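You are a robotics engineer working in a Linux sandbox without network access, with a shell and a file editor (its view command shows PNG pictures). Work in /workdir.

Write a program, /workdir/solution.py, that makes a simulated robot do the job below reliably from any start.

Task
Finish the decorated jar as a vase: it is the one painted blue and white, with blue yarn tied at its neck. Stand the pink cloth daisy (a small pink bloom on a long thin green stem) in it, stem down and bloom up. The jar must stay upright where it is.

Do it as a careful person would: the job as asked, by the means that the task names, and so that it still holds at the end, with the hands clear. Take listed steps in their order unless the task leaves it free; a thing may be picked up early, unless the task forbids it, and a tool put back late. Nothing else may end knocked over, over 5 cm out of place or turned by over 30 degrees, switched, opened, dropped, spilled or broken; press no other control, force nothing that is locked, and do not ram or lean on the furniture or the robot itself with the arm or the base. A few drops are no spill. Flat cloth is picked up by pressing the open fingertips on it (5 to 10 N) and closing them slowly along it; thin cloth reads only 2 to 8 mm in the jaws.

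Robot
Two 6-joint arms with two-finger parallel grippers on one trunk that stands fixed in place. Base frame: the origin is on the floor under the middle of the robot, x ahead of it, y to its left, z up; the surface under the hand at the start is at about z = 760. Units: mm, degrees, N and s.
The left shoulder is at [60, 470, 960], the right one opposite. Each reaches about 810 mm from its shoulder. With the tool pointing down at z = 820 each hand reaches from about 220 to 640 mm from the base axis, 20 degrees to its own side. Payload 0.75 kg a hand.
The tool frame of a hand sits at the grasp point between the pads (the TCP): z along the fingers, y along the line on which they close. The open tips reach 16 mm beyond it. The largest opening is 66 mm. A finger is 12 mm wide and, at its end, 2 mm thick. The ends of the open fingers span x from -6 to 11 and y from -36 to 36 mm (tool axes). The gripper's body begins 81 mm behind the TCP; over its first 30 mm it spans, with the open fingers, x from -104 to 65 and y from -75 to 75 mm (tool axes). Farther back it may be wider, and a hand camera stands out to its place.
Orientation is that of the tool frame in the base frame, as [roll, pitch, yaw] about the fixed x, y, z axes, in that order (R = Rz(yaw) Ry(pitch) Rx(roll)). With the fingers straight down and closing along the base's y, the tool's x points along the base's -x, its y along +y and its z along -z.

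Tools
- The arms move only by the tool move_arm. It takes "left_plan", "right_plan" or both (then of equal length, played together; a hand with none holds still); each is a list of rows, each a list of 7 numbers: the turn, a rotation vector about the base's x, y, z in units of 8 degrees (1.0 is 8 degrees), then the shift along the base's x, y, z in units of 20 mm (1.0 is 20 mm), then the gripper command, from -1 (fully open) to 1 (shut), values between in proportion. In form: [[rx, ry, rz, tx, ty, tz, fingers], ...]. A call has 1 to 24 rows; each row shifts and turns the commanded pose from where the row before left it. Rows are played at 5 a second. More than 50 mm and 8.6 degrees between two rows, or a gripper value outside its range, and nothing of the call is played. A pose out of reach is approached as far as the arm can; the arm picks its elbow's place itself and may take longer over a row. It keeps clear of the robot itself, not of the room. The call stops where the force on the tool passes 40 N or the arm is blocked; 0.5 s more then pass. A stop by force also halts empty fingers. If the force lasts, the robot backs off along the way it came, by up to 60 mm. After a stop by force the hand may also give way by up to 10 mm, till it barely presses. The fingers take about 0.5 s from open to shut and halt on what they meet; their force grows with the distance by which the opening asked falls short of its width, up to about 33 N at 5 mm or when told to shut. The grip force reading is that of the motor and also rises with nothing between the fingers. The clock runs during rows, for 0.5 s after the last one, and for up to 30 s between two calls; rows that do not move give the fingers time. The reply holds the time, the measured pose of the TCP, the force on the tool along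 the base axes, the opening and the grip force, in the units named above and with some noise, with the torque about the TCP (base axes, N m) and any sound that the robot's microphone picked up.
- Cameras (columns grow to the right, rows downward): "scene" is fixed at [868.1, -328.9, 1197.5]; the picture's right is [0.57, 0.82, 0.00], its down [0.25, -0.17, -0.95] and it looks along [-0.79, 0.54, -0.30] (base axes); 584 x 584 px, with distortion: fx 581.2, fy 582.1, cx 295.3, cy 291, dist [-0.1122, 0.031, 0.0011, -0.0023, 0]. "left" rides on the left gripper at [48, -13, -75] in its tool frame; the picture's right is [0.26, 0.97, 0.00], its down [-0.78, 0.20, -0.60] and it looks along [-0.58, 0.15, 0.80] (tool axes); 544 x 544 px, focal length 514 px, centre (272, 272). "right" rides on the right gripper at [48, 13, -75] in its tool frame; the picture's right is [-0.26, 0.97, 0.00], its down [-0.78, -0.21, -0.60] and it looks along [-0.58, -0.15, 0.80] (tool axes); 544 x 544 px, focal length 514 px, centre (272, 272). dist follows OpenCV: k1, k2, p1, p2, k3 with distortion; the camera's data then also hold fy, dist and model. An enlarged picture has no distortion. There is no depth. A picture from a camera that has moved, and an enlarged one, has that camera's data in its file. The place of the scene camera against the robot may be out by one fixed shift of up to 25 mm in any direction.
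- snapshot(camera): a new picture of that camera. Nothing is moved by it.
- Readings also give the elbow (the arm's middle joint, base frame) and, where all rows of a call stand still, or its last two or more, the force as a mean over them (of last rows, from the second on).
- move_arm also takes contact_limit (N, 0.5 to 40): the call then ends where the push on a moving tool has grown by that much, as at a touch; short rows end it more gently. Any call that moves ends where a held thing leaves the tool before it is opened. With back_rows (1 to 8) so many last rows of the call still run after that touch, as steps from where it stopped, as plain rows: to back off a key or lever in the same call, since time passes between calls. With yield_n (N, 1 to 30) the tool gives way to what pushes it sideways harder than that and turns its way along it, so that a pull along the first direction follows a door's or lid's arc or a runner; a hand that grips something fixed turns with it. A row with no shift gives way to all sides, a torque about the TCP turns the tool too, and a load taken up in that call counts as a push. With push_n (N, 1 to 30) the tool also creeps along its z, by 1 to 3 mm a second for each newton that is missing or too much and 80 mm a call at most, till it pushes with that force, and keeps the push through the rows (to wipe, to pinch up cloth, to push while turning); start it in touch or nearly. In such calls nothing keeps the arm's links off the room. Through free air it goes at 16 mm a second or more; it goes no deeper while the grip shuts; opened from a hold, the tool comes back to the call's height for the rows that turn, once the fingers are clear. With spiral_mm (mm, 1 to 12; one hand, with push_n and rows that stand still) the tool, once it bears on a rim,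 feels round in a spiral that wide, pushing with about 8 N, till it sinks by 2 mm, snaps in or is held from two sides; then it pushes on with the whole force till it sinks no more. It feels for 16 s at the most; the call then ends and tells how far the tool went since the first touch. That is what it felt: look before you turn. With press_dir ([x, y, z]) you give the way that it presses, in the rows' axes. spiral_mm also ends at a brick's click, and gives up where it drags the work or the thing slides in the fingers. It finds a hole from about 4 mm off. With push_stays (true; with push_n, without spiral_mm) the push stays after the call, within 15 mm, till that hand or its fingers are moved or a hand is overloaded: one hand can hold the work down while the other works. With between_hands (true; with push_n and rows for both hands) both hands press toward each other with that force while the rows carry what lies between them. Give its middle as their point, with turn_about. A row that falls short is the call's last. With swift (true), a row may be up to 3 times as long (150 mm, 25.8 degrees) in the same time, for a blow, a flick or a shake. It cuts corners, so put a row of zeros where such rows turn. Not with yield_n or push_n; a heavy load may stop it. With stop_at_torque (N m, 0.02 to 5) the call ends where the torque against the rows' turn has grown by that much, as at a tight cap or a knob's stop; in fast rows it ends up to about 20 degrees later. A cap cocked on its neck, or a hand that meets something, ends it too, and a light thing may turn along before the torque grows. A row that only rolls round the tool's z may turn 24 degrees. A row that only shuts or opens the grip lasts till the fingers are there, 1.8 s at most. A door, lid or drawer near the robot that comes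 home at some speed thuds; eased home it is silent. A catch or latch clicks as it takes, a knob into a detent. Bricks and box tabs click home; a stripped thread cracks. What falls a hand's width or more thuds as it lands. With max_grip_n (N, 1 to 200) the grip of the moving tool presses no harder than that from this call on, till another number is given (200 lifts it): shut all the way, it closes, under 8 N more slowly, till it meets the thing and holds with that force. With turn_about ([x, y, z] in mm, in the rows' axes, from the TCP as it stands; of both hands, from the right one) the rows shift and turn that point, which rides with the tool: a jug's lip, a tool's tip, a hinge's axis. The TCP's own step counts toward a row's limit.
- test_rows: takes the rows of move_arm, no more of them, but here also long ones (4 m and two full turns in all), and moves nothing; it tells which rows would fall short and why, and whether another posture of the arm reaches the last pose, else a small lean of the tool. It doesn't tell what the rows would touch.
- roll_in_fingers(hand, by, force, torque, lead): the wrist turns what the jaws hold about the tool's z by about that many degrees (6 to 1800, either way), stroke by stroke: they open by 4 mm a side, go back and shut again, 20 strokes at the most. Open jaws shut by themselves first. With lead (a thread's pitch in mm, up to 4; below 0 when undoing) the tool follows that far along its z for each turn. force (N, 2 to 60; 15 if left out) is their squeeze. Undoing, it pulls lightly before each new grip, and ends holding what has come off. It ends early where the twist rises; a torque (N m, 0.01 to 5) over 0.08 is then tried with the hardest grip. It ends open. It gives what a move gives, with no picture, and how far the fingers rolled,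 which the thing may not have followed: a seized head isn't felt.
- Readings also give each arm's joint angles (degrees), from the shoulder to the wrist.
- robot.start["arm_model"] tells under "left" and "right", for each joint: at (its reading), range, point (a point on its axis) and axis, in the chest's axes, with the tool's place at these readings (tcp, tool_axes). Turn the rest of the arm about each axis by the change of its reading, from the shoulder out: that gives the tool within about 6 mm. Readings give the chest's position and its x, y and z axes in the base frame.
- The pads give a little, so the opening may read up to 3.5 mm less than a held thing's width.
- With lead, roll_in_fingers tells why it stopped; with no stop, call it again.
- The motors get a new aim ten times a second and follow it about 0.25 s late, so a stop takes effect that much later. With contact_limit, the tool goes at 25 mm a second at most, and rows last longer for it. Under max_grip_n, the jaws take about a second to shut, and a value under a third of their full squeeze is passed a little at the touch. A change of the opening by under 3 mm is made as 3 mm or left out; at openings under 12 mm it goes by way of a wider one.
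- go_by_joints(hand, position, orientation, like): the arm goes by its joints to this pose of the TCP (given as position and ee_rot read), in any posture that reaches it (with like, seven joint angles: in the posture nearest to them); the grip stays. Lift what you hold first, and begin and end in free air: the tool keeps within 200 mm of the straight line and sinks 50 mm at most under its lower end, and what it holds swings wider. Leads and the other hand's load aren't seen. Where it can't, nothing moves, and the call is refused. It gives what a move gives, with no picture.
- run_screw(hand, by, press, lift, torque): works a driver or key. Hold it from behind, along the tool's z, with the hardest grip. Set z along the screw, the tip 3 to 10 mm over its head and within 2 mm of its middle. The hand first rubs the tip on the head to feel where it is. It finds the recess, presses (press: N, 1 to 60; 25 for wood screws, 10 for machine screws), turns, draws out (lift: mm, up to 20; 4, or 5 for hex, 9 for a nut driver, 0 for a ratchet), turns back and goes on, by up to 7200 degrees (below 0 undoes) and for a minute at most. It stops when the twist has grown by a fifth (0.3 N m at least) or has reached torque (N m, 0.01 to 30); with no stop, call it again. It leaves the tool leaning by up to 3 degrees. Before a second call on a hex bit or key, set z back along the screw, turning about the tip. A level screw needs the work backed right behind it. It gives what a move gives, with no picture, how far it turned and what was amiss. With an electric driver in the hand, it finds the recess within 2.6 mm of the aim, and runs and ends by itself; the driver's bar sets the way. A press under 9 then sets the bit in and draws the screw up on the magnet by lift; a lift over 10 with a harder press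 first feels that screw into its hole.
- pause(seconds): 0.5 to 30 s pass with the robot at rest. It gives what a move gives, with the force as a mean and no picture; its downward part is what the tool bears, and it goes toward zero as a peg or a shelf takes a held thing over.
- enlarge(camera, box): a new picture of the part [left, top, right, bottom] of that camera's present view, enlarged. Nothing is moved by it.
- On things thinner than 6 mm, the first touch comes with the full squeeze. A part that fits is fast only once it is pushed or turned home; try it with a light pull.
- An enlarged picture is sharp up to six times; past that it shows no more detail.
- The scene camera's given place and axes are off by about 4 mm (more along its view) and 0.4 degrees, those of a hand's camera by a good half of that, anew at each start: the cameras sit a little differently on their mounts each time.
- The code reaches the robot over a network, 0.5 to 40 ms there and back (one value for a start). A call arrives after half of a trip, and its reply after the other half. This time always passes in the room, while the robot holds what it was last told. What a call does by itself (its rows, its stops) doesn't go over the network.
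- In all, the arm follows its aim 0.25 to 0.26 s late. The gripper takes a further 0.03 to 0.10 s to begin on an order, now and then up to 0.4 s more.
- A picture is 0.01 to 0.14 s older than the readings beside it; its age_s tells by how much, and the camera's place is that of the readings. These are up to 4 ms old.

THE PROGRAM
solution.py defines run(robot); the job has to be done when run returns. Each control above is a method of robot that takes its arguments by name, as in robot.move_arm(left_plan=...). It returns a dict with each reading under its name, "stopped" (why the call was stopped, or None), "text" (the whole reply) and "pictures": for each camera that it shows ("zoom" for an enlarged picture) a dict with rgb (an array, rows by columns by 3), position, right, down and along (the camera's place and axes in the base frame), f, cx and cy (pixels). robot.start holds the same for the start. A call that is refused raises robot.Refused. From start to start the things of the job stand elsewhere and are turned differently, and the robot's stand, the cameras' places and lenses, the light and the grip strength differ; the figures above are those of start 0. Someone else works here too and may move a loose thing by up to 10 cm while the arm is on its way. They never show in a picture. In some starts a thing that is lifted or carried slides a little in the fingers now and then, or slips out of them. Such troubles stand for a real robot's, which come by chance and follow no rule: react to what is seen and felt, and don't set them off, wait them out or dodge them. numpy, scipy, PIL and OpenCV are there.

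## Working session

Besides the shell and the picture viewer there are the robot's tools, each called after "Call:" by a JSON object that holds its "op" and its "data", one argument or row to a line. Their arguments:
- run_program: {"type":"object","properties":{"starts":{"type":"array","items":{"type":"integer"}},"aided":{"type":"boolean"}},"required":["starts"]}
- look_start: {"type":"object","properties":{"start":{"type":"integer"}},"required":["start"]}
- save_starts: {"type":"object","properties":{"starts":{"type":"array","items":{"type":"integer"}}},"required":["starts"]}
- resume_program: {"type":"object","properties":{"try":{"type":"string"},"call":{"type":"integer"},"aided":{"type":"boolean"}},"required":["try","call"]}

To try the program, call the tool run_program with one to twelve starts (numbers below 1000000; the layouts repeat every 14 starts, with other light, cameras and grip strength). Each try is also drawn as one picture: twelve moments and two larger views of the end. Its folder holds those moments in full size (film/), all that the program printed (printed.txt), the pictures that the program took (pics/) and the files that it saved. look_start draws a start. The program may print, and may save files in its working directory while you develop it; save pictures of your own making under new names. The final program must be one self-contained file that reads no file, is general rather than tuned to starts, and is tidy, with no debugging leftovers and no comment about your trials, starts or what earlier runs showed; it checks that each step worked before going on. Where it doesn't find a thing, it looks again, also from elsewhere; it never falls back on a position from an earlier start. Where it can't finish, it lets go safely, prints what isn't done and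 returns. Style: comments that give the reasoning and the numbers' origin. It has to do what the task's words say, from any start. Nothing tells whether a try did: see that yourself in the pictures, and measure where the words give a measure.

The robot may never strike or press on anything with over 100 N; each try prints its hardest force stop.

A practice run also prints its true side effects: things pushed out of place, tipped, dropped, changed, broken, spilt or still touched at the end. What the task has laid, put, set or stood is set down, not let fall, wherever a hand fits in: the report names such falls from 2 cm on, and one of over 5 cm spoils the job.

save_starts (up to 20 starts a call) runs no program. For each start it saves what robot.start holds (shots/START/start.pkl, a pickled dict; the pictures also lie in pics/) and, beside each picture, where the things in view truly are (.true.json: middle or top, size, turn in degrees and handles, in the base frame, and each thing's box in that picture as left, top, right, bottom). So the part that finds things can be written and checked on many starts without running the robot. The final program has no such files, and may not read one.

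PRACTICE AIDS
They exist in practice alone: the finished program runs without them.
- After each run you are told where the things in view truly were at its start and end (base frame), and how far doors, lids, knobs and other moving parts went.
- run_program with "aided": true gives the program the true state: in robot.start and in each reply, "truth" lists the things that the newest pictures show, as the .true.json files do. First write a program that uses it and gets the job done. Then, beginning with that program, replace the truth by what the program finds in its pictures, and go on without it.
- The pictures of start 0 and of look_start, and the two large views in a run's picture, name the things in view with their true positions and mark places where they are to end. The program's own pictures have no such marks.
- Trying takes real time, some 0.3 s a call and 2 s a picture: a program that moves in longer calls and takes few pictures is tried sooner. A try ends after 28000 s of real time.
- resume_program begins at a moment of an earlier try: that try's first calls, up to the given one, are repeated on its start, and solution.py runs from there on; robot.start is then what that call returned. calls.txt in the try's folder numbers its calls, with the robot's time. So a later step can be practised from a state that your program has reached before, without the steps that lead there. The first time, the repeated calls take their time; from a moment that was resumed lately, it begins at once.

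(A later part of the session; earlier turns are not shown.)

```bash
cd /workdir && cat dev/p2.py
```

```text
# ---------------------------------------------------------------- the arms

class Arm:
    """One arm: its model, its newest readings and its moves."""

    def __init__(self, robot, name):
        self.robot, self.name = robot, name
        self.grip = OPEN
        self.hold = None  # The daisy in the tool's axes as they are read, while it is in the fingers.
        start = robot.start
        model = start["arm_model"][name]
        self.used = [i for i, (low, high) in enumerate(model["range"]) if high > low]
        self.range = np.array(model["range"])[self.used]
        chest = np.array(start["chest axes"])
        axes = unit(np.array(model["axis"])[self.used]) @ chest
        points = np.vstack([np.array(model["point"])[self.used], model["tcp"]]) @ chest + start["chest position"]
        tool = Rotation.from_matrix((np.array(model["tool_axes"]) @ chest).T).as_matrix()
        # The model is given at the present readings; turn it back to all joints at zero.
        for k, i in enumerate(self.used):
            back = turn(axes[k], -model["at"][i])
            points[k + 1:] = (points[k + 1:] - points[k]) @ back.T + points[k]
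            axes[k + 1:] = axes[k + 1:] @ back.T
            tool = back @ tool
        self.axes, self.points, self.tool, self.shoulder = axes, points, tool, points[1]
        self.read(start)
        self.station, self.moved = Station(name, self.position), False
        eye, camera = camera_pose(start["pictures"][name])
        self.mount = (eye - self.position) @ self.rotation, self.rotation.T @ camera

    def read(self, reply):
        self.position = np.array(reply[self.name + "_position"])
        self.rotation = Rotation.from_euler("xyz", reply[self.name + "_ee_rot"], degrees=True).as_matrix()
        self.joints = np.array(reply[self.name + "_joint angles"])[self.used]
        self.gap = reply[self.name + "_finger_gap"]

    def forward(self, joints):
        """Joint points (n, 7, 3; the last is the TCP) and tool axes (n, 3, 3)."""
        joints = np.atleast_2d(joints)
        rotation, chain = np.eye(3), [np.tile(self.points[0], (len(joints), 1))]
        for k in range(6):
            rotation = rotation @ turn(self.axes[k], joints[:, k])
            chain.append(chain[-1] + rotation @ (self.points[k + 1] - self.points[k]))
        return np.stack(chain, 1), rotation @ self.tool

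    def solve(self, position, rotation):
        """Joint angles for a pose, with the elbow up and the wrist bent down as at the start; None if out of reach.

        The last three axes meet in the wrist, so the first three follow from its place alone.
        """
        ax, (_, shoulder, elbow, _, wrist, _, tcp) = self.axes, self.points
        aim = position + rotation @ self.tool.T @ (wrist - tcp) - shoulder
        upper, fore = elbow - shoulder, wrist - elbow
        a, b, reach = np.linalg.norm([upper, fore, aim], axis=1)
        if not 180 < reach < a + b - 10:  # Neither folded up nor stretched straight.
            return None
        q = np.zeros(6)
        q[0] = angle_about(ax[0], np.cross(ax[1], UP), aim)
        q[2] = np.degrees(np.arccos((reach ** 2 - a * a - b * b) / (2 * a * b))) - angle_about(ax[2], upper, fore)
        q[1] = angle_about(ax[1], upper + turn(ax[2], q[2]) @ fore, turn(ax[0], -q[0]) @ aim)
        rest = (turn(ax[0], q[0]) @ turn(ax[1], q[1]) @ turn(ax[2], q[2])).T @ rotation @ self.tool.T
        frame = np.array([ax[3], ax[4], np.cross(ax[3], ax[4])])
        q[3:] = Rotation.from_matrix(frame @ rest @ frame.T).as_euler("XYX", degrees=True)
        q[5] *= np.sign(ax[5] @ ax[3])
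        return q if self.margin(q) > 0 else None

    def solve_all(self, poses):
        """Joint angles for poses that follow each other; None if one is out of reach or a joint would wrap round."""
        joints = []
        for pose in poses:
            q = self.solve(*pose)
            if q is None or (joints and np.abs(q - joints[-1]).max() > 70):
                return None
            joints.append(q)
        return np.array(joints)

    def margin(self, q):
        """Degrees to spare. Six are kept for a hand's error; with the wrist within 15 of straight its rolls race."""
        return min((q - self.range[:, 0]).min() - 6, (self.range[:, 1] - q).min() - 6, q[..., 4].min() - 15)

    def balls(self, joints=None, hold=None):
        """Balls (n, m, 4) that cover the arm at these joint angles, and the daisy if it is held."""
        chain, rotation = self.forward(self.joints if joints is None else joints)
        steps = np.linspace(0, 1, 6)[:, None]
        links = [chain[:, None, i] * (1 - steps) + chain[:, None, j] * steps for i, j in ((1, 2), (2, 4))]
        riders, hold = HAND_BALLS, hold or self.hold
        if hold:
            riders = np.r_[riders, np.c_[hold.at(np.linspace(0, DAISY_LENGTH, 8)), [BLOOM_RADIUS] + 7 * [5]]]
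        centres = np.concatenate(links + [chain[:, None, 6] + riders[:, :3] @ rotation.transpose(0, 2, 1)], 1)
        radii = np.r_[np.full(12, 38.0), riders[:, 3]]  # The links are about 60 mm square.
        return np.dstack([centres, np.tile(radii, (len(centres), 1))])

    def send(self, rows, **options):
        """Plays rows of turn and shift with the present grip. Returns why the call was stopped, or None."""
        plan = np.c_[rows[:, :3] / 8, rows[:, 3:] / 20, np.full(len(rows), self.grip)]
        reply = self.robot.move_arm(**{self.name + "_plan": plan.tolist()}, **options)
        self.read(reply)
        self.moved = True
        return reply["stopped"]

    def play(self, positions, rotations):
        """Moves by the steps between these poses."""
        turns = Rotation.from_matrix(rotations[1:] @ rotations[:-1].transpose(0, 2, 1)).as_rotvec(degrees=True)
        rows = np.c_[turns, np.diff(positions, axis=0)]
        for part in np.array_split(rows, -(-len(rows) // 24)):
            stopped = self.send(part)
            if stopped:
                raise Trouble(f"the {self.name} arm {stopped}")

    def follow(self, path):
        chain, rotations = self.forward(path)
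        self.play(chain[:, 6], rotations)

    def straight(self, position, rotation, step):
        """One straight move, in rows of this length; a turn counts as the way of a point 250 mm out."""
        swing = Rotation.from_matrix(rotation @ self.rotation.T).as_rotvec()
        count = int(max(distance(position, self.position), 250 * np.linalg.norm(swing)) / step) + 1
        share = np.r_[np.linspace(0, 1, count + 1), 1][:, None]
        self.play(self.position + share * (position - self.position),
                  Rotation.from_rotvec(share * swing).as_matrix() @ self.rotation)

    def settle(self, position, rotation, step=10.0, within=2.0):
        """The soft joints come to rest off their command, so what is left of the way is commanded again.

        Friction swallows some 7 mm of such corrections. More than that means touch, where each further
        millimetre would press harder.
        """
        self.straight(position, rotation, step)
        swallowed = 0.0
        while distance(position, self.position) > within and swallowed < 7:
            self.straight(position, rotation, step)
            swallowed += distance(position, self.position)
        if distance(position, self.position) > 12:
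            raise Trouble(f"the {self.name} arm does not get to its place")

    def fingers(self, grip, **options):
        """The daisy rolls as the fingers close on it, which can end the call early; then it is given again."""
        self.grip = grip
        if self.send(np.zeros((6, 6)), **options):
            self.send(np.zeros((6, 6)), **options)


# ---------------------------------------------------------------- planning
# Costs are in rough degrees of wrist motion. They only rank choices that are all possible.

def jar_gap(balls, jar):
    """Least gap between the balls and the jar."""
    beside = np.maximum(distance(balls[..., :2], jar[:2]) - JAR_RADIUS, 0)
    above = np.maximum(balls[..., 2] - TABLE_Z - JAR_HEIGHT, 0)
    return (np.hypot(beside, above) - balls[..., 3]).min(-1)


def room(balls, jar=None, others=None):
    """Least gap, for each posture, between the balls and the table, the robot's stand, the jar and other balls."""
    centres = balls[..., :3]
    gaps = [centres[..., 2] - TABLE_Z, distance(centres, np.clip(centres, *PLANK)), distance(centres[..., :2], POLE) - 60]
    if others is not None:
        others = others.reshape(-1, 4)
        # The other arm's place is uncertain too, by about 20 mm.
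        gaps.append((distance(centres[..., None, :], others[:, :3]) - others[:, 3]).min(-1) - 20)
    gap = (np.min(gaps, 0) - balls[..., 3]).min(-1)
    return gap if jar is None else np.minimum(gap, jar_gap(balls, jar))


def sight(eye, targets, balls):
    """Least gap between the balls and the lines from the eye to the targets."""
    balls, lines = balls.reshape(-1, 4), np.atleast_2d(targets) - eye
    centres = balls[:, :3] - eye
    share = np.clip(centres @ lines.T / (lines ** 2).sum(1), 0, 1)
    return (distance(centres[:, None], share[..., None] * lines) - balls[:, 3:]).min()


# Ways to bend a swing, the mildest first: bulges of the first three joints, and a lead or lag of the wrist.
DETOURS = sorted(itertools.product((0, -12, 12, -25, 25), (0, -8, -18, -32), (0, -14, 14), (0, -0.25, 0.25)),
                 key=lambda d: np.linalg.norm(np.multiply(d, (1, 0.8, 0.8, 40))))


def route(arm, start, goal, jar, others=None, hold=None):
    """Joint angles, one set for each row, of a clear swing from start to goal; None if there is none."""
    def path_of(count, *detour):
        share = (1 - np.cos(np.linspace(0, np.pi, count + 1)))[:, None] / 2
        return start + share * (goal - start) + np.sin(np.pi * share) * np.r_[detour[:3], detour[3] * (goal - start)[3:]]

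    for detour in DETOURS:
        path = path_of(30, *detour)
        # The elbow must not come near straight, where the robot might choose to flip it.
        if path[:, 2].min() < min(30, start[2], goal[2]) - 0.1 or arm.margin(path) < min(0, arm.margin(start)) - 0.1:
            continue
        balls = arm.balls(path, hold)
        # Keep 45 mm from what is known, for sag and lag, and 75 mm from the table, for the low things on it.
        gaps = np.minimum(room(balls, jar, others), 0.6 * (balls[..., 2] - balls[..., 3] - TABLE_Z).min(1))
        # The ends may be closer than that; from them the gap has to widen with the way gone.
        travel = np.r_[0, np.cumsum(distance(balls[1:], balls[:-1]).max(1))]
        wanted = np.minimum(45, np.minimum(gaps[0] + travel / 8, gaps[-1] + (travel[-1] - travel) / 8) - 6)
        if (gaps >= wanted).all():
            # At most 40 mm and 0.12 rad a row, safely under the 50 mm and 8.6 degrees allowed.
            chain, rotations = arm.forward(path)
            swings = Rotation.from_matrix(rotations[1:] @ rotations[:-1].transpose(0, 2, 1)).magnitude()
            rows = 30 * max(distance(chain[1:, 6], chain[:-1, 6]).max() / 40, swings.max() / 0.12)
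            return path_of(int(rows) + 2, *detour)
    return None


# A way to take the daisy from above: the place on its stem, the side of the hand's camera (-1: towards the tip),
# the fingers' tilt towards the tip and their roll about the stem.
Grasp = namedtuple("Grasp", "from_top side tilt roll")
# The stem is bare between the bloom's cup (to 14 mm from the top) and the leaves (43 to 115 mm), and below those.
# Only a hold near the top stays above the jar's rim; the two low ones serve to fetch the daisy to a better place.
# Tilted fingers overhang the bloom, so they keep farther from it.
GRASPS = [Grasp(*g) for g in itertools.product((32, 38, 135, 170), (-1, 1), (5, 15, -5, 25, -15, -30), (0, 10, -10))
          if g[0] == (38 if g[2] > 15 else 32) or g[0] > 115]


def grasp_pose(daisy, grasp, clearance=1.5):
    """The tool's true pose for a grasp, with the fingertips at least the clearance over the table."""
    across = unit(np.cross(UP, daisy.axis))
    y, z = -grasp.side * across, turn(across, grasp.tilt) @ np.cross(across, daisy.axis)
    rotation = turn(daisy.axis, grasp.roll) @ np.column_stack([np.cross(y, z), y, z])
    position = daisy.at(grasp.from_top) - rotation @ PINCH
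    lowest = (position + FINGERTIPS @ rotation.T)[:, 2].min()
    return position + max(TABLE_Z + clearance - lowest, 0) * UP, rotation


def upright_pose(hold, heading, jar, tip_height, lean=0.0):
    """Tool pose with the fingers on this heading and the stem in the jar's neck, its tip this high over the table."""
    rotation = align(hold.axis, UP)
    rotation = turn(level(heading + 90), lean) @ turn(UP, angle_about(UP, rotation[:, 2], level(heading))) @ rotation
    tip = Rod(jar + (JAR_HEIGHT - 25) * UP, rotation @ hold.axis).at_height(TABLE_Z + tip_height)
    return tip - rotation @ hold.tip, rotation


def rim_gap(hold, jar):
    """Gap between hand and jar when a daisy held in this way stands on the jar's floor."""
    position, rotation = upright_pose(hold, 0.0, jar, JAR_FLOOR, LEAN)
    return jar_gap(np.c_[position + HAND_BALLS[:, :3] @ rotation.T, HAND_BALLS[:, 3]], jar)


def over_mouth(jar):
    """Points of the stem over the jar that the cameras should see."""
    return jar + np.outer(JAR_HEIGHT + np.array([10, 70, 130]), UP)


def insertions(arm, hold, jar):
    """Yields (heading, joint angles from over the mouth to the end of the retreat) for all headings in reach."""
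    for heading in range(0, 360, 10):
        position, rotation = upright_pose(hold, heading, jar, JAR_FLOOR, LEAN)
        joints = arm.solve_all([upright_pose(hold, heading, jar, JAR_HEIGHT + 60), upright_pose(hold, heading, jar, 60),
                                (position, rotation), (position - RETREAT * level(heading), rotation)])
        if joints is not None and room(arm.balls(joints, hold)[:, :-8]).min() > 15:
            yield heading, joints


Carry = namedtuple("Carry", "cost heading joints path")


def plan_carry(arm, start, hold, jar, eye, avoid=()):
    """The best Carry from these joint angles, or None.

    Good ones leave the joints room for corrections, do not hide the stem from the eye and keep off the headings
    to avoid.
    """
    options = []
    for heading, joints in insertions(arm, hold, jar):
        cost = 3 * max(22 - arm.margin(joints), 0) + max(45 - joints[:, 2].min(), 0)
        cost += max(15 - sight(eye, over_mouth(jar), arm.balls(joints[0], hold)[:, :-8]), 0)
        cost += sum(3 * max(40 - angle_between(level(heading), level(h)), 0) for h in avoid)
        options.append((cost + 0.1 * np.abs(joints[0] - start).max(), heading, joints))
    for cost, heading, joints in sorted(options, key=lambda o: o[0])[:5]:
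        path = route(arm, start, joints[0], jar, hold=hold)
        if path is not None:
            return Carry(cost, heading, joints, path)
    return None


def reaches_jar(arm, jar):
    """Whether the arm can stand a daisy that it holds in the plainest way in the jar."""
    daisy = Rod.resting(LYING_Z * UP, 0.0)
    return any(insertions(arm, daisy.held_by(*grasp_pose(daisy, GRASPS[0])), jar))


Pick = namedtuple("Pick", "cost arm grasp hover carry")


def plan_pick(arms, daisy, jar, eye):
    """The best Pick, or None. Its carry is None if the daisy has to be laid down and taken again."""
    options = []
    for arm, grasp in itertools.product(arms, GRASPS):
        position, rotation = grasp_pose(daisy, grasp)
        joints = arm.solve_all([(position, rotation), (position + HOVER * UP, rotation)])
        gap = -1 if joints is None else room(arm.balls(joints)[:, :12 + len(HAND_BALLS)], jar).min()
        if gap > 4:
            # Best is a hand nearly upright, with its camera on the stem, room beside the jar and joints to spare.
            cost = grasp.from_top / 2 + 40 * (grasp.side > 0) + abs(grasp.tilt - 5) + 2 * abs(grasp.roll)
            cost += 4 * max(22 - gap, 0) + 2 * max(15 - arm.margin(joints), 0) + max(45 - joints[:, 2].min(), 0)
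            options.append((cost, arm, grasp, joints[1], daisy.held_by(position, rotation)))
    best, able = None, [arm for arm in arms if reaches_jar(arm, jar)]
    for cost, arm, grasp, hover, hold in sorted(options, key=lambda o: o[0]):
        if best and cost >= best.cost:
            break
        carry = plan_carry(arm, hover, hold, jar, eye) if arm in able and rim_gap(hold, jar) > 10 else None
        cost += carry.cost if carry else 300
        if not best or cost < best.cost:
            best = Pick(cost, arm, grasp, hover, carry)
    return best


def viewpoints(arm, target, slopes):
    """Yields (cost, eye, joint angles) with the hand's camera looking down at the target by one of the slopes."""
    for heading, far, slope in itertools.product(range(0, 360, 15), (420, 520, 680, 850, 1050), slopes):
        along = -np.cos(np.radians(slope)) * level(heading) - np.sin(np.radians(slope)) * UP
        right = level(heading - 90)
        rotation = np.column_stack([right, np.cross(along, right), along]) @ arm.mount[1].T
        eye = target - far * along
        joints = arm.solve(eye - rotation @ arm.mount[0], rotation)
        if joints is not None:
            # Near the target is sharp; near the shoulder keeps the hand off tall things at the back of the table.
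            cost = far / 10 + abs(slope - slopes[0]) + 0.05 * np.abs(joints - arm.joints).max()
            yield cost + 0.3 * max(distance(eye[:2], arm.shoulder[:2]) - 480, 0), eye, joints
```

```bash
cd /workdir && sed -n '/^class Job/,$p' dev/main_v2.py; echo ------; cat dev/tail.py; cat dev/s.sh
```

```text
class Job:
    def __init__(self, robot):
        self.robot = robot
        self.arms = [Arm(robot, name) for name in ("left", "right")]
        self.survey = Survey()
        picture = robot.start["pictures"]["scene"]
        self.scene = View(picture, Station("scene", picture["position"]))
        self.survey.add(self.scene)
        self.overviews = [self.scene]
        self.jar = self.daisy = None
        self.hand, self.hold, self.pinched = self.arms[0], None, None
        self.way_out = []
        self.jar_seen, self.watching = False, None
        self.misses, self.last_grip = 0, np.zeros(3)

    @property
    def free(self):
        return self.arms[self.hand is self.arms[0]]

    def in_reach(self, place):
        return min(distance(place[:2], arm.shoulder[:2]) for arm in self.arms) < 830

    # ------------------------------------------------------------ looking

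    def take(self, name, box=None):
        arm = next((a for a in self.arms if a.name == name), None)
        if arm and not arm.station:
            arm.station = Station(name, arm.position)
        station = arm.station if arm else self.scene.station
        if box is None:
            view = View(self.robot.snapshot(camera=name)["pictures"][name], station)
        else:
            view = View(self.robot.enlarge(camera=name, box=box)["pictures"]["zoom"], station)
        if station.matches < (60 if arm else 250) and not (arm and arm.grip == SHUT):
            self.survey.add(view)
        return view

    def enlarge(self, view, points, margin=45):
        pixels = view.project(points)
        if not view.inside(np.r_[pixels, [pixels.mean(0)]]).any():
            return view
        pad = margin * view.scale(points.mean(0))
        low, high = np.maximum(pixels.min(0) - pad, 0), np.minimum(pixels.max(0) + pad, view.size)
        half = max((high - low).max(), view.size[0] / 6) / 2
        if half > view.size[0] / 2.5:
            return view
        middle = np.clip((low + high) / 2, half, view.size - half)
        return self.take(view.station.name, [int(v) for v in np.r_[middle - half, middle + half]])

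    def look(self, arms, points=None):
        """New pictures of the scene camera and these hands, enlarged round the points. Keeps track of the jar."""
        reply = self.robot.pause(seconds=0.5)
        for arm in self.arms:
            arm.read(reply)
        wide = [self.take(name) for name in ["scene"] + [arm.name for arm in arms]]
        close = wide if points is None else [self.enlarge(view, points) for view in wide]
        views = list(dict.fromkeys(wide + close))
        jar = find_jar([v for v in views if v.station.matches] or views, self.in_reach)
        self.jar_seen = jar is not None
        if self.jar_seen:
            self.jar = jar
        say("look", [(v.station.name, v.station.matches, v.station.error) for v in wide], "jar", jar)
        return close

    def spot_daisy(self, views):
        best, daisy = 40, None
        for view in views:
            for bloom in blobs(view, view.pink, TABLE_Z + BLOOM_RADIUS, 90, 2600):
                if self.in_reach(bloom):
                    close = self.enlarge(view, bloom + DAISY_LENGTH * level(np.arange(0, 360, 30.0)), 10)
                    spots = blobs(close, close.pink, TABLE_Z + BLOOM_RADIUS, 60, 2600)
                    seen, rod = lying_daisy(close, min(spots, key=lambda s: distance(s, bloom), default=bloom))
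                    if seen > best:
                        best, daisy = seen, rod
        return daisy

    def on_cloth(self, points):
        return np.max([view.read(cv2.blur(view.cloth, (9, 9)), points) for view in self.overviews], 0) > 0.6

    def search_places(self):
        """Where to look next: the last known places, then the rest of the cloth within reach, nearest first."""
        grid = np.stack(np.meshgrid(np.arange(-800, 801, 50.0), np.arange(-1300, 1301, 50.0), TABLE_Z), -1).reshape(-1, 3)
        grid = grid[self.on_cloth(grid) & [self.in_reach(p) for p in grid]]
        known = [p for p in (self.daisy and self.daisy.at(60), self.jar) if p is not None]
        first = known[0] if known else self.hand.position
        places = []
        for place in known + sorted(grid, key=lambda p: distance(p, first)):
            if all(distance(place, p) > 170 for p in places):
                places.append(place)
        return places[:10]

    def aim(self, arm, target, slopes, points=None, eyes=(), busy=None):
        """Moves a hand to where its camera sees the points, from another side than the eyes do and clear of the busy poses."""
        other = self.arms[arm is self.arms[0]]
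        points = target if points is None else points
        blocker = other.balls(None if busy is None else busy[0])
        keep_out = other.balls(None if busy is None else np.vstack([other.joints, busy]))
        options = []
        for cost, eye, joints in viewpoints(arm, target, slopes):
            balls = arm.balls(joints)
            if room(*balls, self.jar, keep_out).min() > 40 and balls[0][0, 12:, 2].min() > TABLE_Z + 230:
                cost += 3 * max(15 - sight(eye, points, blocker), 0) + 2 * max(15 - sight(self.scene.eye, points, balls), 0)
                cost += sum(60 * (flat(e - target) @ flat(eye - target)) ** 4 for e in eyes)
                options.append((cost, joints))
        for cost, joints in sorted(options, key=lambda o: o[0])[:8]:
            path = route(arm, arm.joints, joints, self.jar, other.balls(hold=self.hold))
            if path is not None:
                say("aim", arm.name, round(cost), joints)
                arm.follow(path)
                return True
        return False

    def locate(self):
        """Finds the jar and the daisy. True if the daisy stands in the jar."""
        places = None
        while True:
            views = self.look(self.arms)
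            self.overviews += [v for v in views if v.station.matches]
            daisy = self.spot_daisy(views)
            if daisy is not None:
                self.daisy = daisy
                if self.jar is not None:
                    return False
            elif self.jar is not None and self.stands():
                return True
            if places is None:
                places = self.search_places()
            while places:
                place = places.pop(0)
                arms = sorted(self.arms, key=lambda a: distance(a.shoulder, place) + 400 * (a.grip == SHUT))
                if any(self.aim(arm, place, (60, 45, 30)) for arm in arms):
                    break
            else:
                raise Trouble("the jar was not found" if self.jar is None else "the daisy was not found")

    def stands(self):
        """Whether the daisy stands in the jar: two views must put its stem through the mouth and its tip on the floor."""
        guess = Rod(self.jar + JAR_FLOOR * UP, UP)
        rim = DAISY_LENGTH - (JAR_HEIGHT - JAR_FLOOR)
        points = self.jar + np.outer([JAR_HEIGHT - 30, DAISY_LENGTH], UP)
        traces, eyes = [], []
        for _ in range(3):
            views = [v for v in self.look([self.free], np.r_[points + 50 * level(45.0), points - 50 * level(45.0)]) if v.station.matches]
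            views = [v for v in views if all(distance(v.eye, e) > 20 for e in eyes)]
            eyes += [v.eye for v in views]
            traces += trace_in_air(views, guess, rim, 38, MOUTH_RADIUS + 6, (20, rim))
            if not traces:
                return False
            if spread_of(traces) > 15:
                fit, rod = slide_to_bloom([t[0] for t in traces], fuse(guess, traces), 35)
                off = distance(rod.at_height(TABLE_Z + JAR_HEIGHT)[:2], self.jar[:2])
                say("stands?", round(fit, 2), "off", round(off), "tip", rod.tip - self.jar, "lean", angle_between(rod.axis, UP))
                return fit > 0.15 and off < MOUTH_RADIUS + 6 and rod.tip[2] < TABLE_Z + 35
            if not self.aim(self.free, points.mean(0), (30, 20), points, [t[0].eye for t in traces]):
                break
        return False

    # ------------------------------------------------------------ picking up

    def go(self, arm, joints):
        other = self.arms[arm is self.arms[0]]
        for _ in range(2):
            path = route(arm, arm.joints, joints, self.jar, other.balls(), self.hold)
            if path is not None and room(*arm.balls(joints), None, other.balls()).min() > 10:
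                return arm.follow(path)
            self.park(other)
        raise Trouble("there is no clear way for the arm")

    def park(self, arm):
        """Takes a hand out of the way: fingers down, high up, ahead of its own shoulder."""
        joints = arm.solve(arm.shoulder + [300, 0, 140], turn(level(90.0), 180))
        path = route(arm, arm.joints, joints, self.jar, self.arms[arm is self.arms[0]].balls())
        if path is not None:
            arm.follow(path)

    def watch_jar(self, joints, eyes):
        return self.aim(self.free, self.jar + 210 * UP, (28, 18), watched(self.jar), eyes, joints)

    def follow_daisy(self, arms):
        """Looks again from close by. True if the daisy still lies where it was, and then knows its place better."""
        views = self.look(arms, self.daisy.ends())
        views = [v for v in views if v.station.matches] or views
        traces = trace_in_air(views, self.daisy, GRIP_FROM_TOP, 8, 15, (18, DAISY_LENGTH - 8))
        fit, rod = slide_to_bloom(views, fuse(self.daisy, traces, np.array([25, 25, 3, 25, 25, 0.7])), 20)
        say("   lying: spread", round(spread_of(traces)), "bloom", round(fit, 2), "moved", rod.at(GRIP_FROM_TOP) - self.daisy.at(GRIP_FROM_TOP), "height", rod.at([GRIP_FROM_TOP, DAISY_LENGTH])[:, 2] - TABLE_Z)
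        if not traces or fit < 0.2:
            return False
        self.daisy = rod
        return True

    def pick_up(self):
        plan = plan_pick(self.arms, self.daisy, self.jar, self.scene.eye)
        if plan is None:
            raise Trouble("no hand can take the daisy where it lies")
        cost, self.hand, style, high, carry = plan
        hand = self.hand
        say("plan", round(cost), hand.name, style, high, carry and carry[1:3])
        for arm in self.arms:
            if arm.grip == SHUT:
                arm.fingers(OPEN)
        if carry is None or not self.watch_jar(np.vstack([carry[2], carry[3][::3]]), [self.scene.eye]):
            self.park(self.free)
        self.watching = self.jar
        hand.grip = AJAR
        self.go(hand, high)
        for height, arms in ((HOVER - 10, self.arms), (16, [hand]), (0, [hand])):
            if not self.follow_daisy(arms):
                raise Trouble("the daisy is no longer where it was seen")
            position, rotation = grasp_pose(self.daisy, *style)
            low = hand.solve(position, rotation)
            if low is not None and room(*hand.balls(low), self.jar).min() < 0:
                raise Trouble("the jar is in the hand's way")
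            position, rotation = hand.station.reading_for(position, rotation)
            self.way_out = [(position + (HOVER + 15) * UP, rotation)]
            if not height:
                hand.settle(position + 16 * UP, rotation, 10, 2.5)
                hand.fingers(NARROW)
                spot = self.daisy.at(GRIP_FROM_TOP)
                self.misses = self.misses + 1 if distance(spot, self.last_grip) < 15 else 0
                self.last_grip = spot
                height = -3 * min(self.misses, 2)
            hand.settle(position + height * UP, rotation, 10, 1.5)
        say("down", hand.position - position)
        self.hold = self.pinched = self.daisy.held_by(*grasp_pose(self.daisy, *style))
        hand.fingers(SHUT, max_grip_n=SQUEEZE)
        say("gap", hand.gap)
        self.back_out()
        self.check_hold()

    def back_out(self):
        while self.way_out:
            self.hand.straight(*self.way_out.pop(0), step=12)

    def holds(self):
        """The hand's own camera sees the piece of the daisy next to the fingers."""
        hand = self.hand
        view = View(self.robot.snapshot(camera=hand.name)["pictures"][hand.name], Station(hand.name, hand.position))
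        rod = self.pinched.placed(hand.position, hand.rotation)
        seen = trace(view, rod, GRIP_FROM_TOP, unit(rod.at(GRIP_FROM_TOP) - view.eye), 25, 6, (GRIP_FROM_TOP + 12, GRIP_FROM_TOP + 36))[0]
        say("hold: gap", hand.gap, "seen", round(seen, 1), "pink", view.pink.mean().round(3))
        return hand.gap > 0.8 or seen > 6

    def check_hold(self):
        if not self.holds():
            self.hold = None
            raise Trouble("the daisy is not in the fingers")

    # ------------------------------------------------------------ standing it in the jar

    def measure(self, thorough):
        """Finds the held daisy with the cameras that stand by, and brings self.hold up to date. Returns the Rod."""
        hand = self.hand
        guess = self.hold.placed(hand.position, hand.rotation)
        points = np.r_[guess.ends(), [self.jar + 90 * UP]]
        rim = np.clip((guess.at(0)[2] - TABLE_Z - JAR_HEIGHT), GRIP_FROM_TOP + 45, DAISY_LENGTH - 8) if not thorough else DAISY_LENGTH - 8
        seen, traces = [], []
        for last in (False, False, True):
            views = [v for v in self.look([self.free], points) if v.station.matches and all(distance(v.eye, s.eye) > 20 for s in seen)]
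            seen += views
            traces += trace_in_air(views, guess, GRIP_FROM_TOP, 35 if thorough else 15, 18 if thorough else 9, (GRIP_FROM_TOP + 15, rim))
            if not thorough or (spread_of(traces) > 18 and self.jar_seen):
                break
            self.check_hold()
            if last or not self.watch_jar(hand.joints[None], [t[0].eye for t in traces] + [v.eye for v in views[1:]]):
                raise Trouble("the held stem was not seen from two sides")
        rod = fuse(guess, traces)
        fit, slid = slide_to_bloom(seen, rod, 40 if thorough else 20)
        rod = slid if fit > 0.15 else rod
        say("   held: spread", round(spread_of(traces)), "bloom", round(fit, 2), "tip", rod.tip - self.jar, "moved", rod.ends() - guess.ends(), "tilt", round(angle_between(rod.axis, UP), 1), "gap", hand.gap)
        self.hold = rod.held_by(hand.position, hand.rotation)
        return rod

    def bring_over_jar(self):
        """Carries the daisy till its stem hangs plumb over the mouth. Returns the hand's heading, or None if out of reach."""
        hand, heading = self.hand, None
        self.look([self.free])
        for _ in range(8):
            usable = [h for _, h, _ in insertions(hand, self.hold, self.jar, self.scene.eye)]
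            pose = upright_pose(self.hold, heading or 0, self.jar, JAR_HEIGHT + 25)
            if heading not in usable or distance(pose[0], hand.position) > 70:
                carry = plan_carry(hand, hand.joints, self.hold, self.jar, self.scene.eye)
                if carry is None:
                    return None
                _, heading, joints, path = carry
                busy = np.vstack([joints, path[::3]])
                if distance(self.watching, self.jar) > 40 or room(*self.free.balls(), None, hand.balls(busy)).min() < 20:
                    self.watch_jar(busy, [self.scene.eye])
                    self.watching = self.jar
                self.go(hand, joints[0])
            else:
                hand.settle(*pose, step=12)
            self.check_hold()
            rod = self.measure(thorough=True)
            if distance(rod.tip, self.jar + (JAR_HEIGHT + 25) * UP) < 6 and angle_between(rod.axis, UP) < 4:
                return heading
        raise Trouble("the stem does not come to rest over the mouth")

    def stand_in_jar(self, heading):
        hand, jar = self.hand, self.jar
        self.way_out = [upright_pose(self.hold, heading, jar, JAR_HEIGHT + 40)]
        try:
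            for height in (JAR_HEIGHT - 25, 55):
                hand.settle(*upright_pose(self.hold, heading, self.jar, height), step=10, within=3)
                self.check_hold()
                rod = self.measure(thorough=False)
                if distance(self.jar, jar) > 12 or distance(rod.at_height(TABLE_Z + JAR_HEIGHT)[:2], self.jar[:2]) > MOUTH_RADIUS - 10:
                    raise Trouble("the stem is not in the middle of the mouth")
            hand.settle(*upright_pose(self.hold, heading, self.jar, JAR_FLOOR + 14, LEAN), step=8, within=3)
            hand.straight(*upright_pose(self.hold, heading, self.jar, JAR_FLOOR + 1, LEAN), step=4)
            say("release at", self.hold.placed(hand.position, hand.rotation).tip - self.jar)
        except Trouble:
            if self.holds():
                raise
        self.hold = None
        back = hand.position - RETREAT * level(heading)
        self.way_out = [(back, hand.rotation), (back + 110 * UP, hand.rotation)]
        hand.fingers(OPEN)
        self.back_out()

    def lay_down(self, for_other_hand):
        """Lays the daisy on a bare piece of cloth, if asked where the other hand can take it to the jar."""
        hand = self.hand
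        steps = np.arange(-300, 301, 50.0)
        tops = self.jar + np.stack(np.meshgrid(steps, steps, 0), -1).reshape(-1, 3)
        options = []
        for top, heading in itertools.product(tops, np.arange(0, 360, 30.0)):
            spot = Rod.lying(top, level(heading))
            line = spot.at(np.linspace(-30, DAISY_LENGTH + 10, 8)) * [1, 1, 0] + TABLE_Z * UP
            rotation = align(self.hold.axis, spot.axis)
            rotation = turn(spot.axis, angle_about(spot.axis, rotation[:, 2], -UP)) @ rotation
            position = spot.tip + 3 * UP - rotation @ self.hold.tip
            if distance(line, self.jar).min() > 110:
                joints = hand.solve_all([(position + (HOVER + 15) * UP, rotation), (position, rotation)])
                area = np.concatenate([line + k * level(heading + 90) for k in (-35, 0, 35)])
                if joints is not None and room(*hand.balls(joints), self.jar).min() > 12 and self.on_cloth(area).all():
                    far = distance(top, self.free.shoulder) if for_other_hand else distance(top, hand.position)
                    options.append((far + 3 * np.abs(joints[0] - hand.joints).max() / 10, spot, position, rotation, joints[0]))
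        for _, spot, position, rotation, high in sorted(options, key=lambda o: o[0])[:25]:
            plan = for_other_hand and plan_pick([self.free], spot, self.jar, self.scene.eye)
            if (not for_other_hand or (plan and plan[4])) and route(hand, hand.joints, high, self.jar, hold=self.hold) is not None:
                self.go(hand, high)
                self.way_out = [(position + (HOVER + 15) * UP, rotation)]
                hand.settle(position + 15 * UP, rotation, 10)
                hand.settle(position, rotation, 5)
                self.hold, self.daisy = None, spot
                hand.fingers(AJAR)
                return self.back_out()
        raise Trouble("there is no place to lay the daisy down")

    def work(self):
        """One go at whatever is left of the job. True when the daisy is seen standing in the jar."""
        self.back_out()
        if self.hold is not None:
            self.check_hold()
        elif self.locate():
            return True
        else:
            self.pick_up()
        heading = self.bring_over_jar()
        if heading is None:
            self.lay_down(for_other_hand=True)
            return False
        self.stand_in_jar(heading)
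        return self.stands()


def say(*words):
    print(*words)


def run(robot):
    job = Job(robot)
    for _ in range(10):
        try:
            if job.work():
                print("The daisy stands in the jar.")
                return
        except (Trouble, robot.Refused) as trouble:
            print("Looking again:", trouble)
    print("Not done: the daisy does not stand in the jar.")
------


# ======== dev only ========
import pickle, io, time, traceback
np.set_printoptions(precision=1, suppress=True, linewidth=250)
_lines = []
class Log:
    def __init__(s, robot): s.r=robot; s.start=robot.start; s.Refused=robot.Refused; s.log=[('start',{},robot.start,'start')]; s.tag=''; s.clock=0
    def __getattr__(s, name):
        def f(**kw):
            out=getattr(s.r,name)(**kw)
            tag=[fr.name for fr in traceback.extract_stack() if fr.name in ('locate','pick_up','bring_over_jar','stand_in_jar','stands','lay_down','check_hold')]
            s.log.append((name,kw,out,tag[-1] if tag else '')); s.clock=out.get('clock',s.clock)
            if out.get('stopped'): say('STOPPED',out['stopped'])
            if 'sound' in out.get('text',''): say('SOUND',[l for l in out['text'].split('\n') if 'sound' in l])
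            return out
        return f
_robot=None
def say(*words):
    b=io.StringIO(); print(f'[{len(_robot.log)-1} {_robot.clock:.0f}s]' if _robot else '',*words,file=b); _lines.append(b.getvalue().replace('\n',' ').replace('array','').replace('np.float32','').replace('np.float64',''))
_run=run
def run(robot):
    global _robot
    _robot=Log(robot); t=time.process_time()
    try: _run(_robot)
    finally:
        pickle.dump(_robot.log,open('log.pkl','wb')); open('say.txt','w').write('\n'.join(_lines)+'\n'); print('cpu',round(time.process_time()-t))
#!/bin/bash
# s.sh RUN [from] [to]
sed 's/look \[.*\] jar/look jar/' runs/$1/say.txt | cut -c1-170 | sed -n "${2:-1},${3:-200}p"
```

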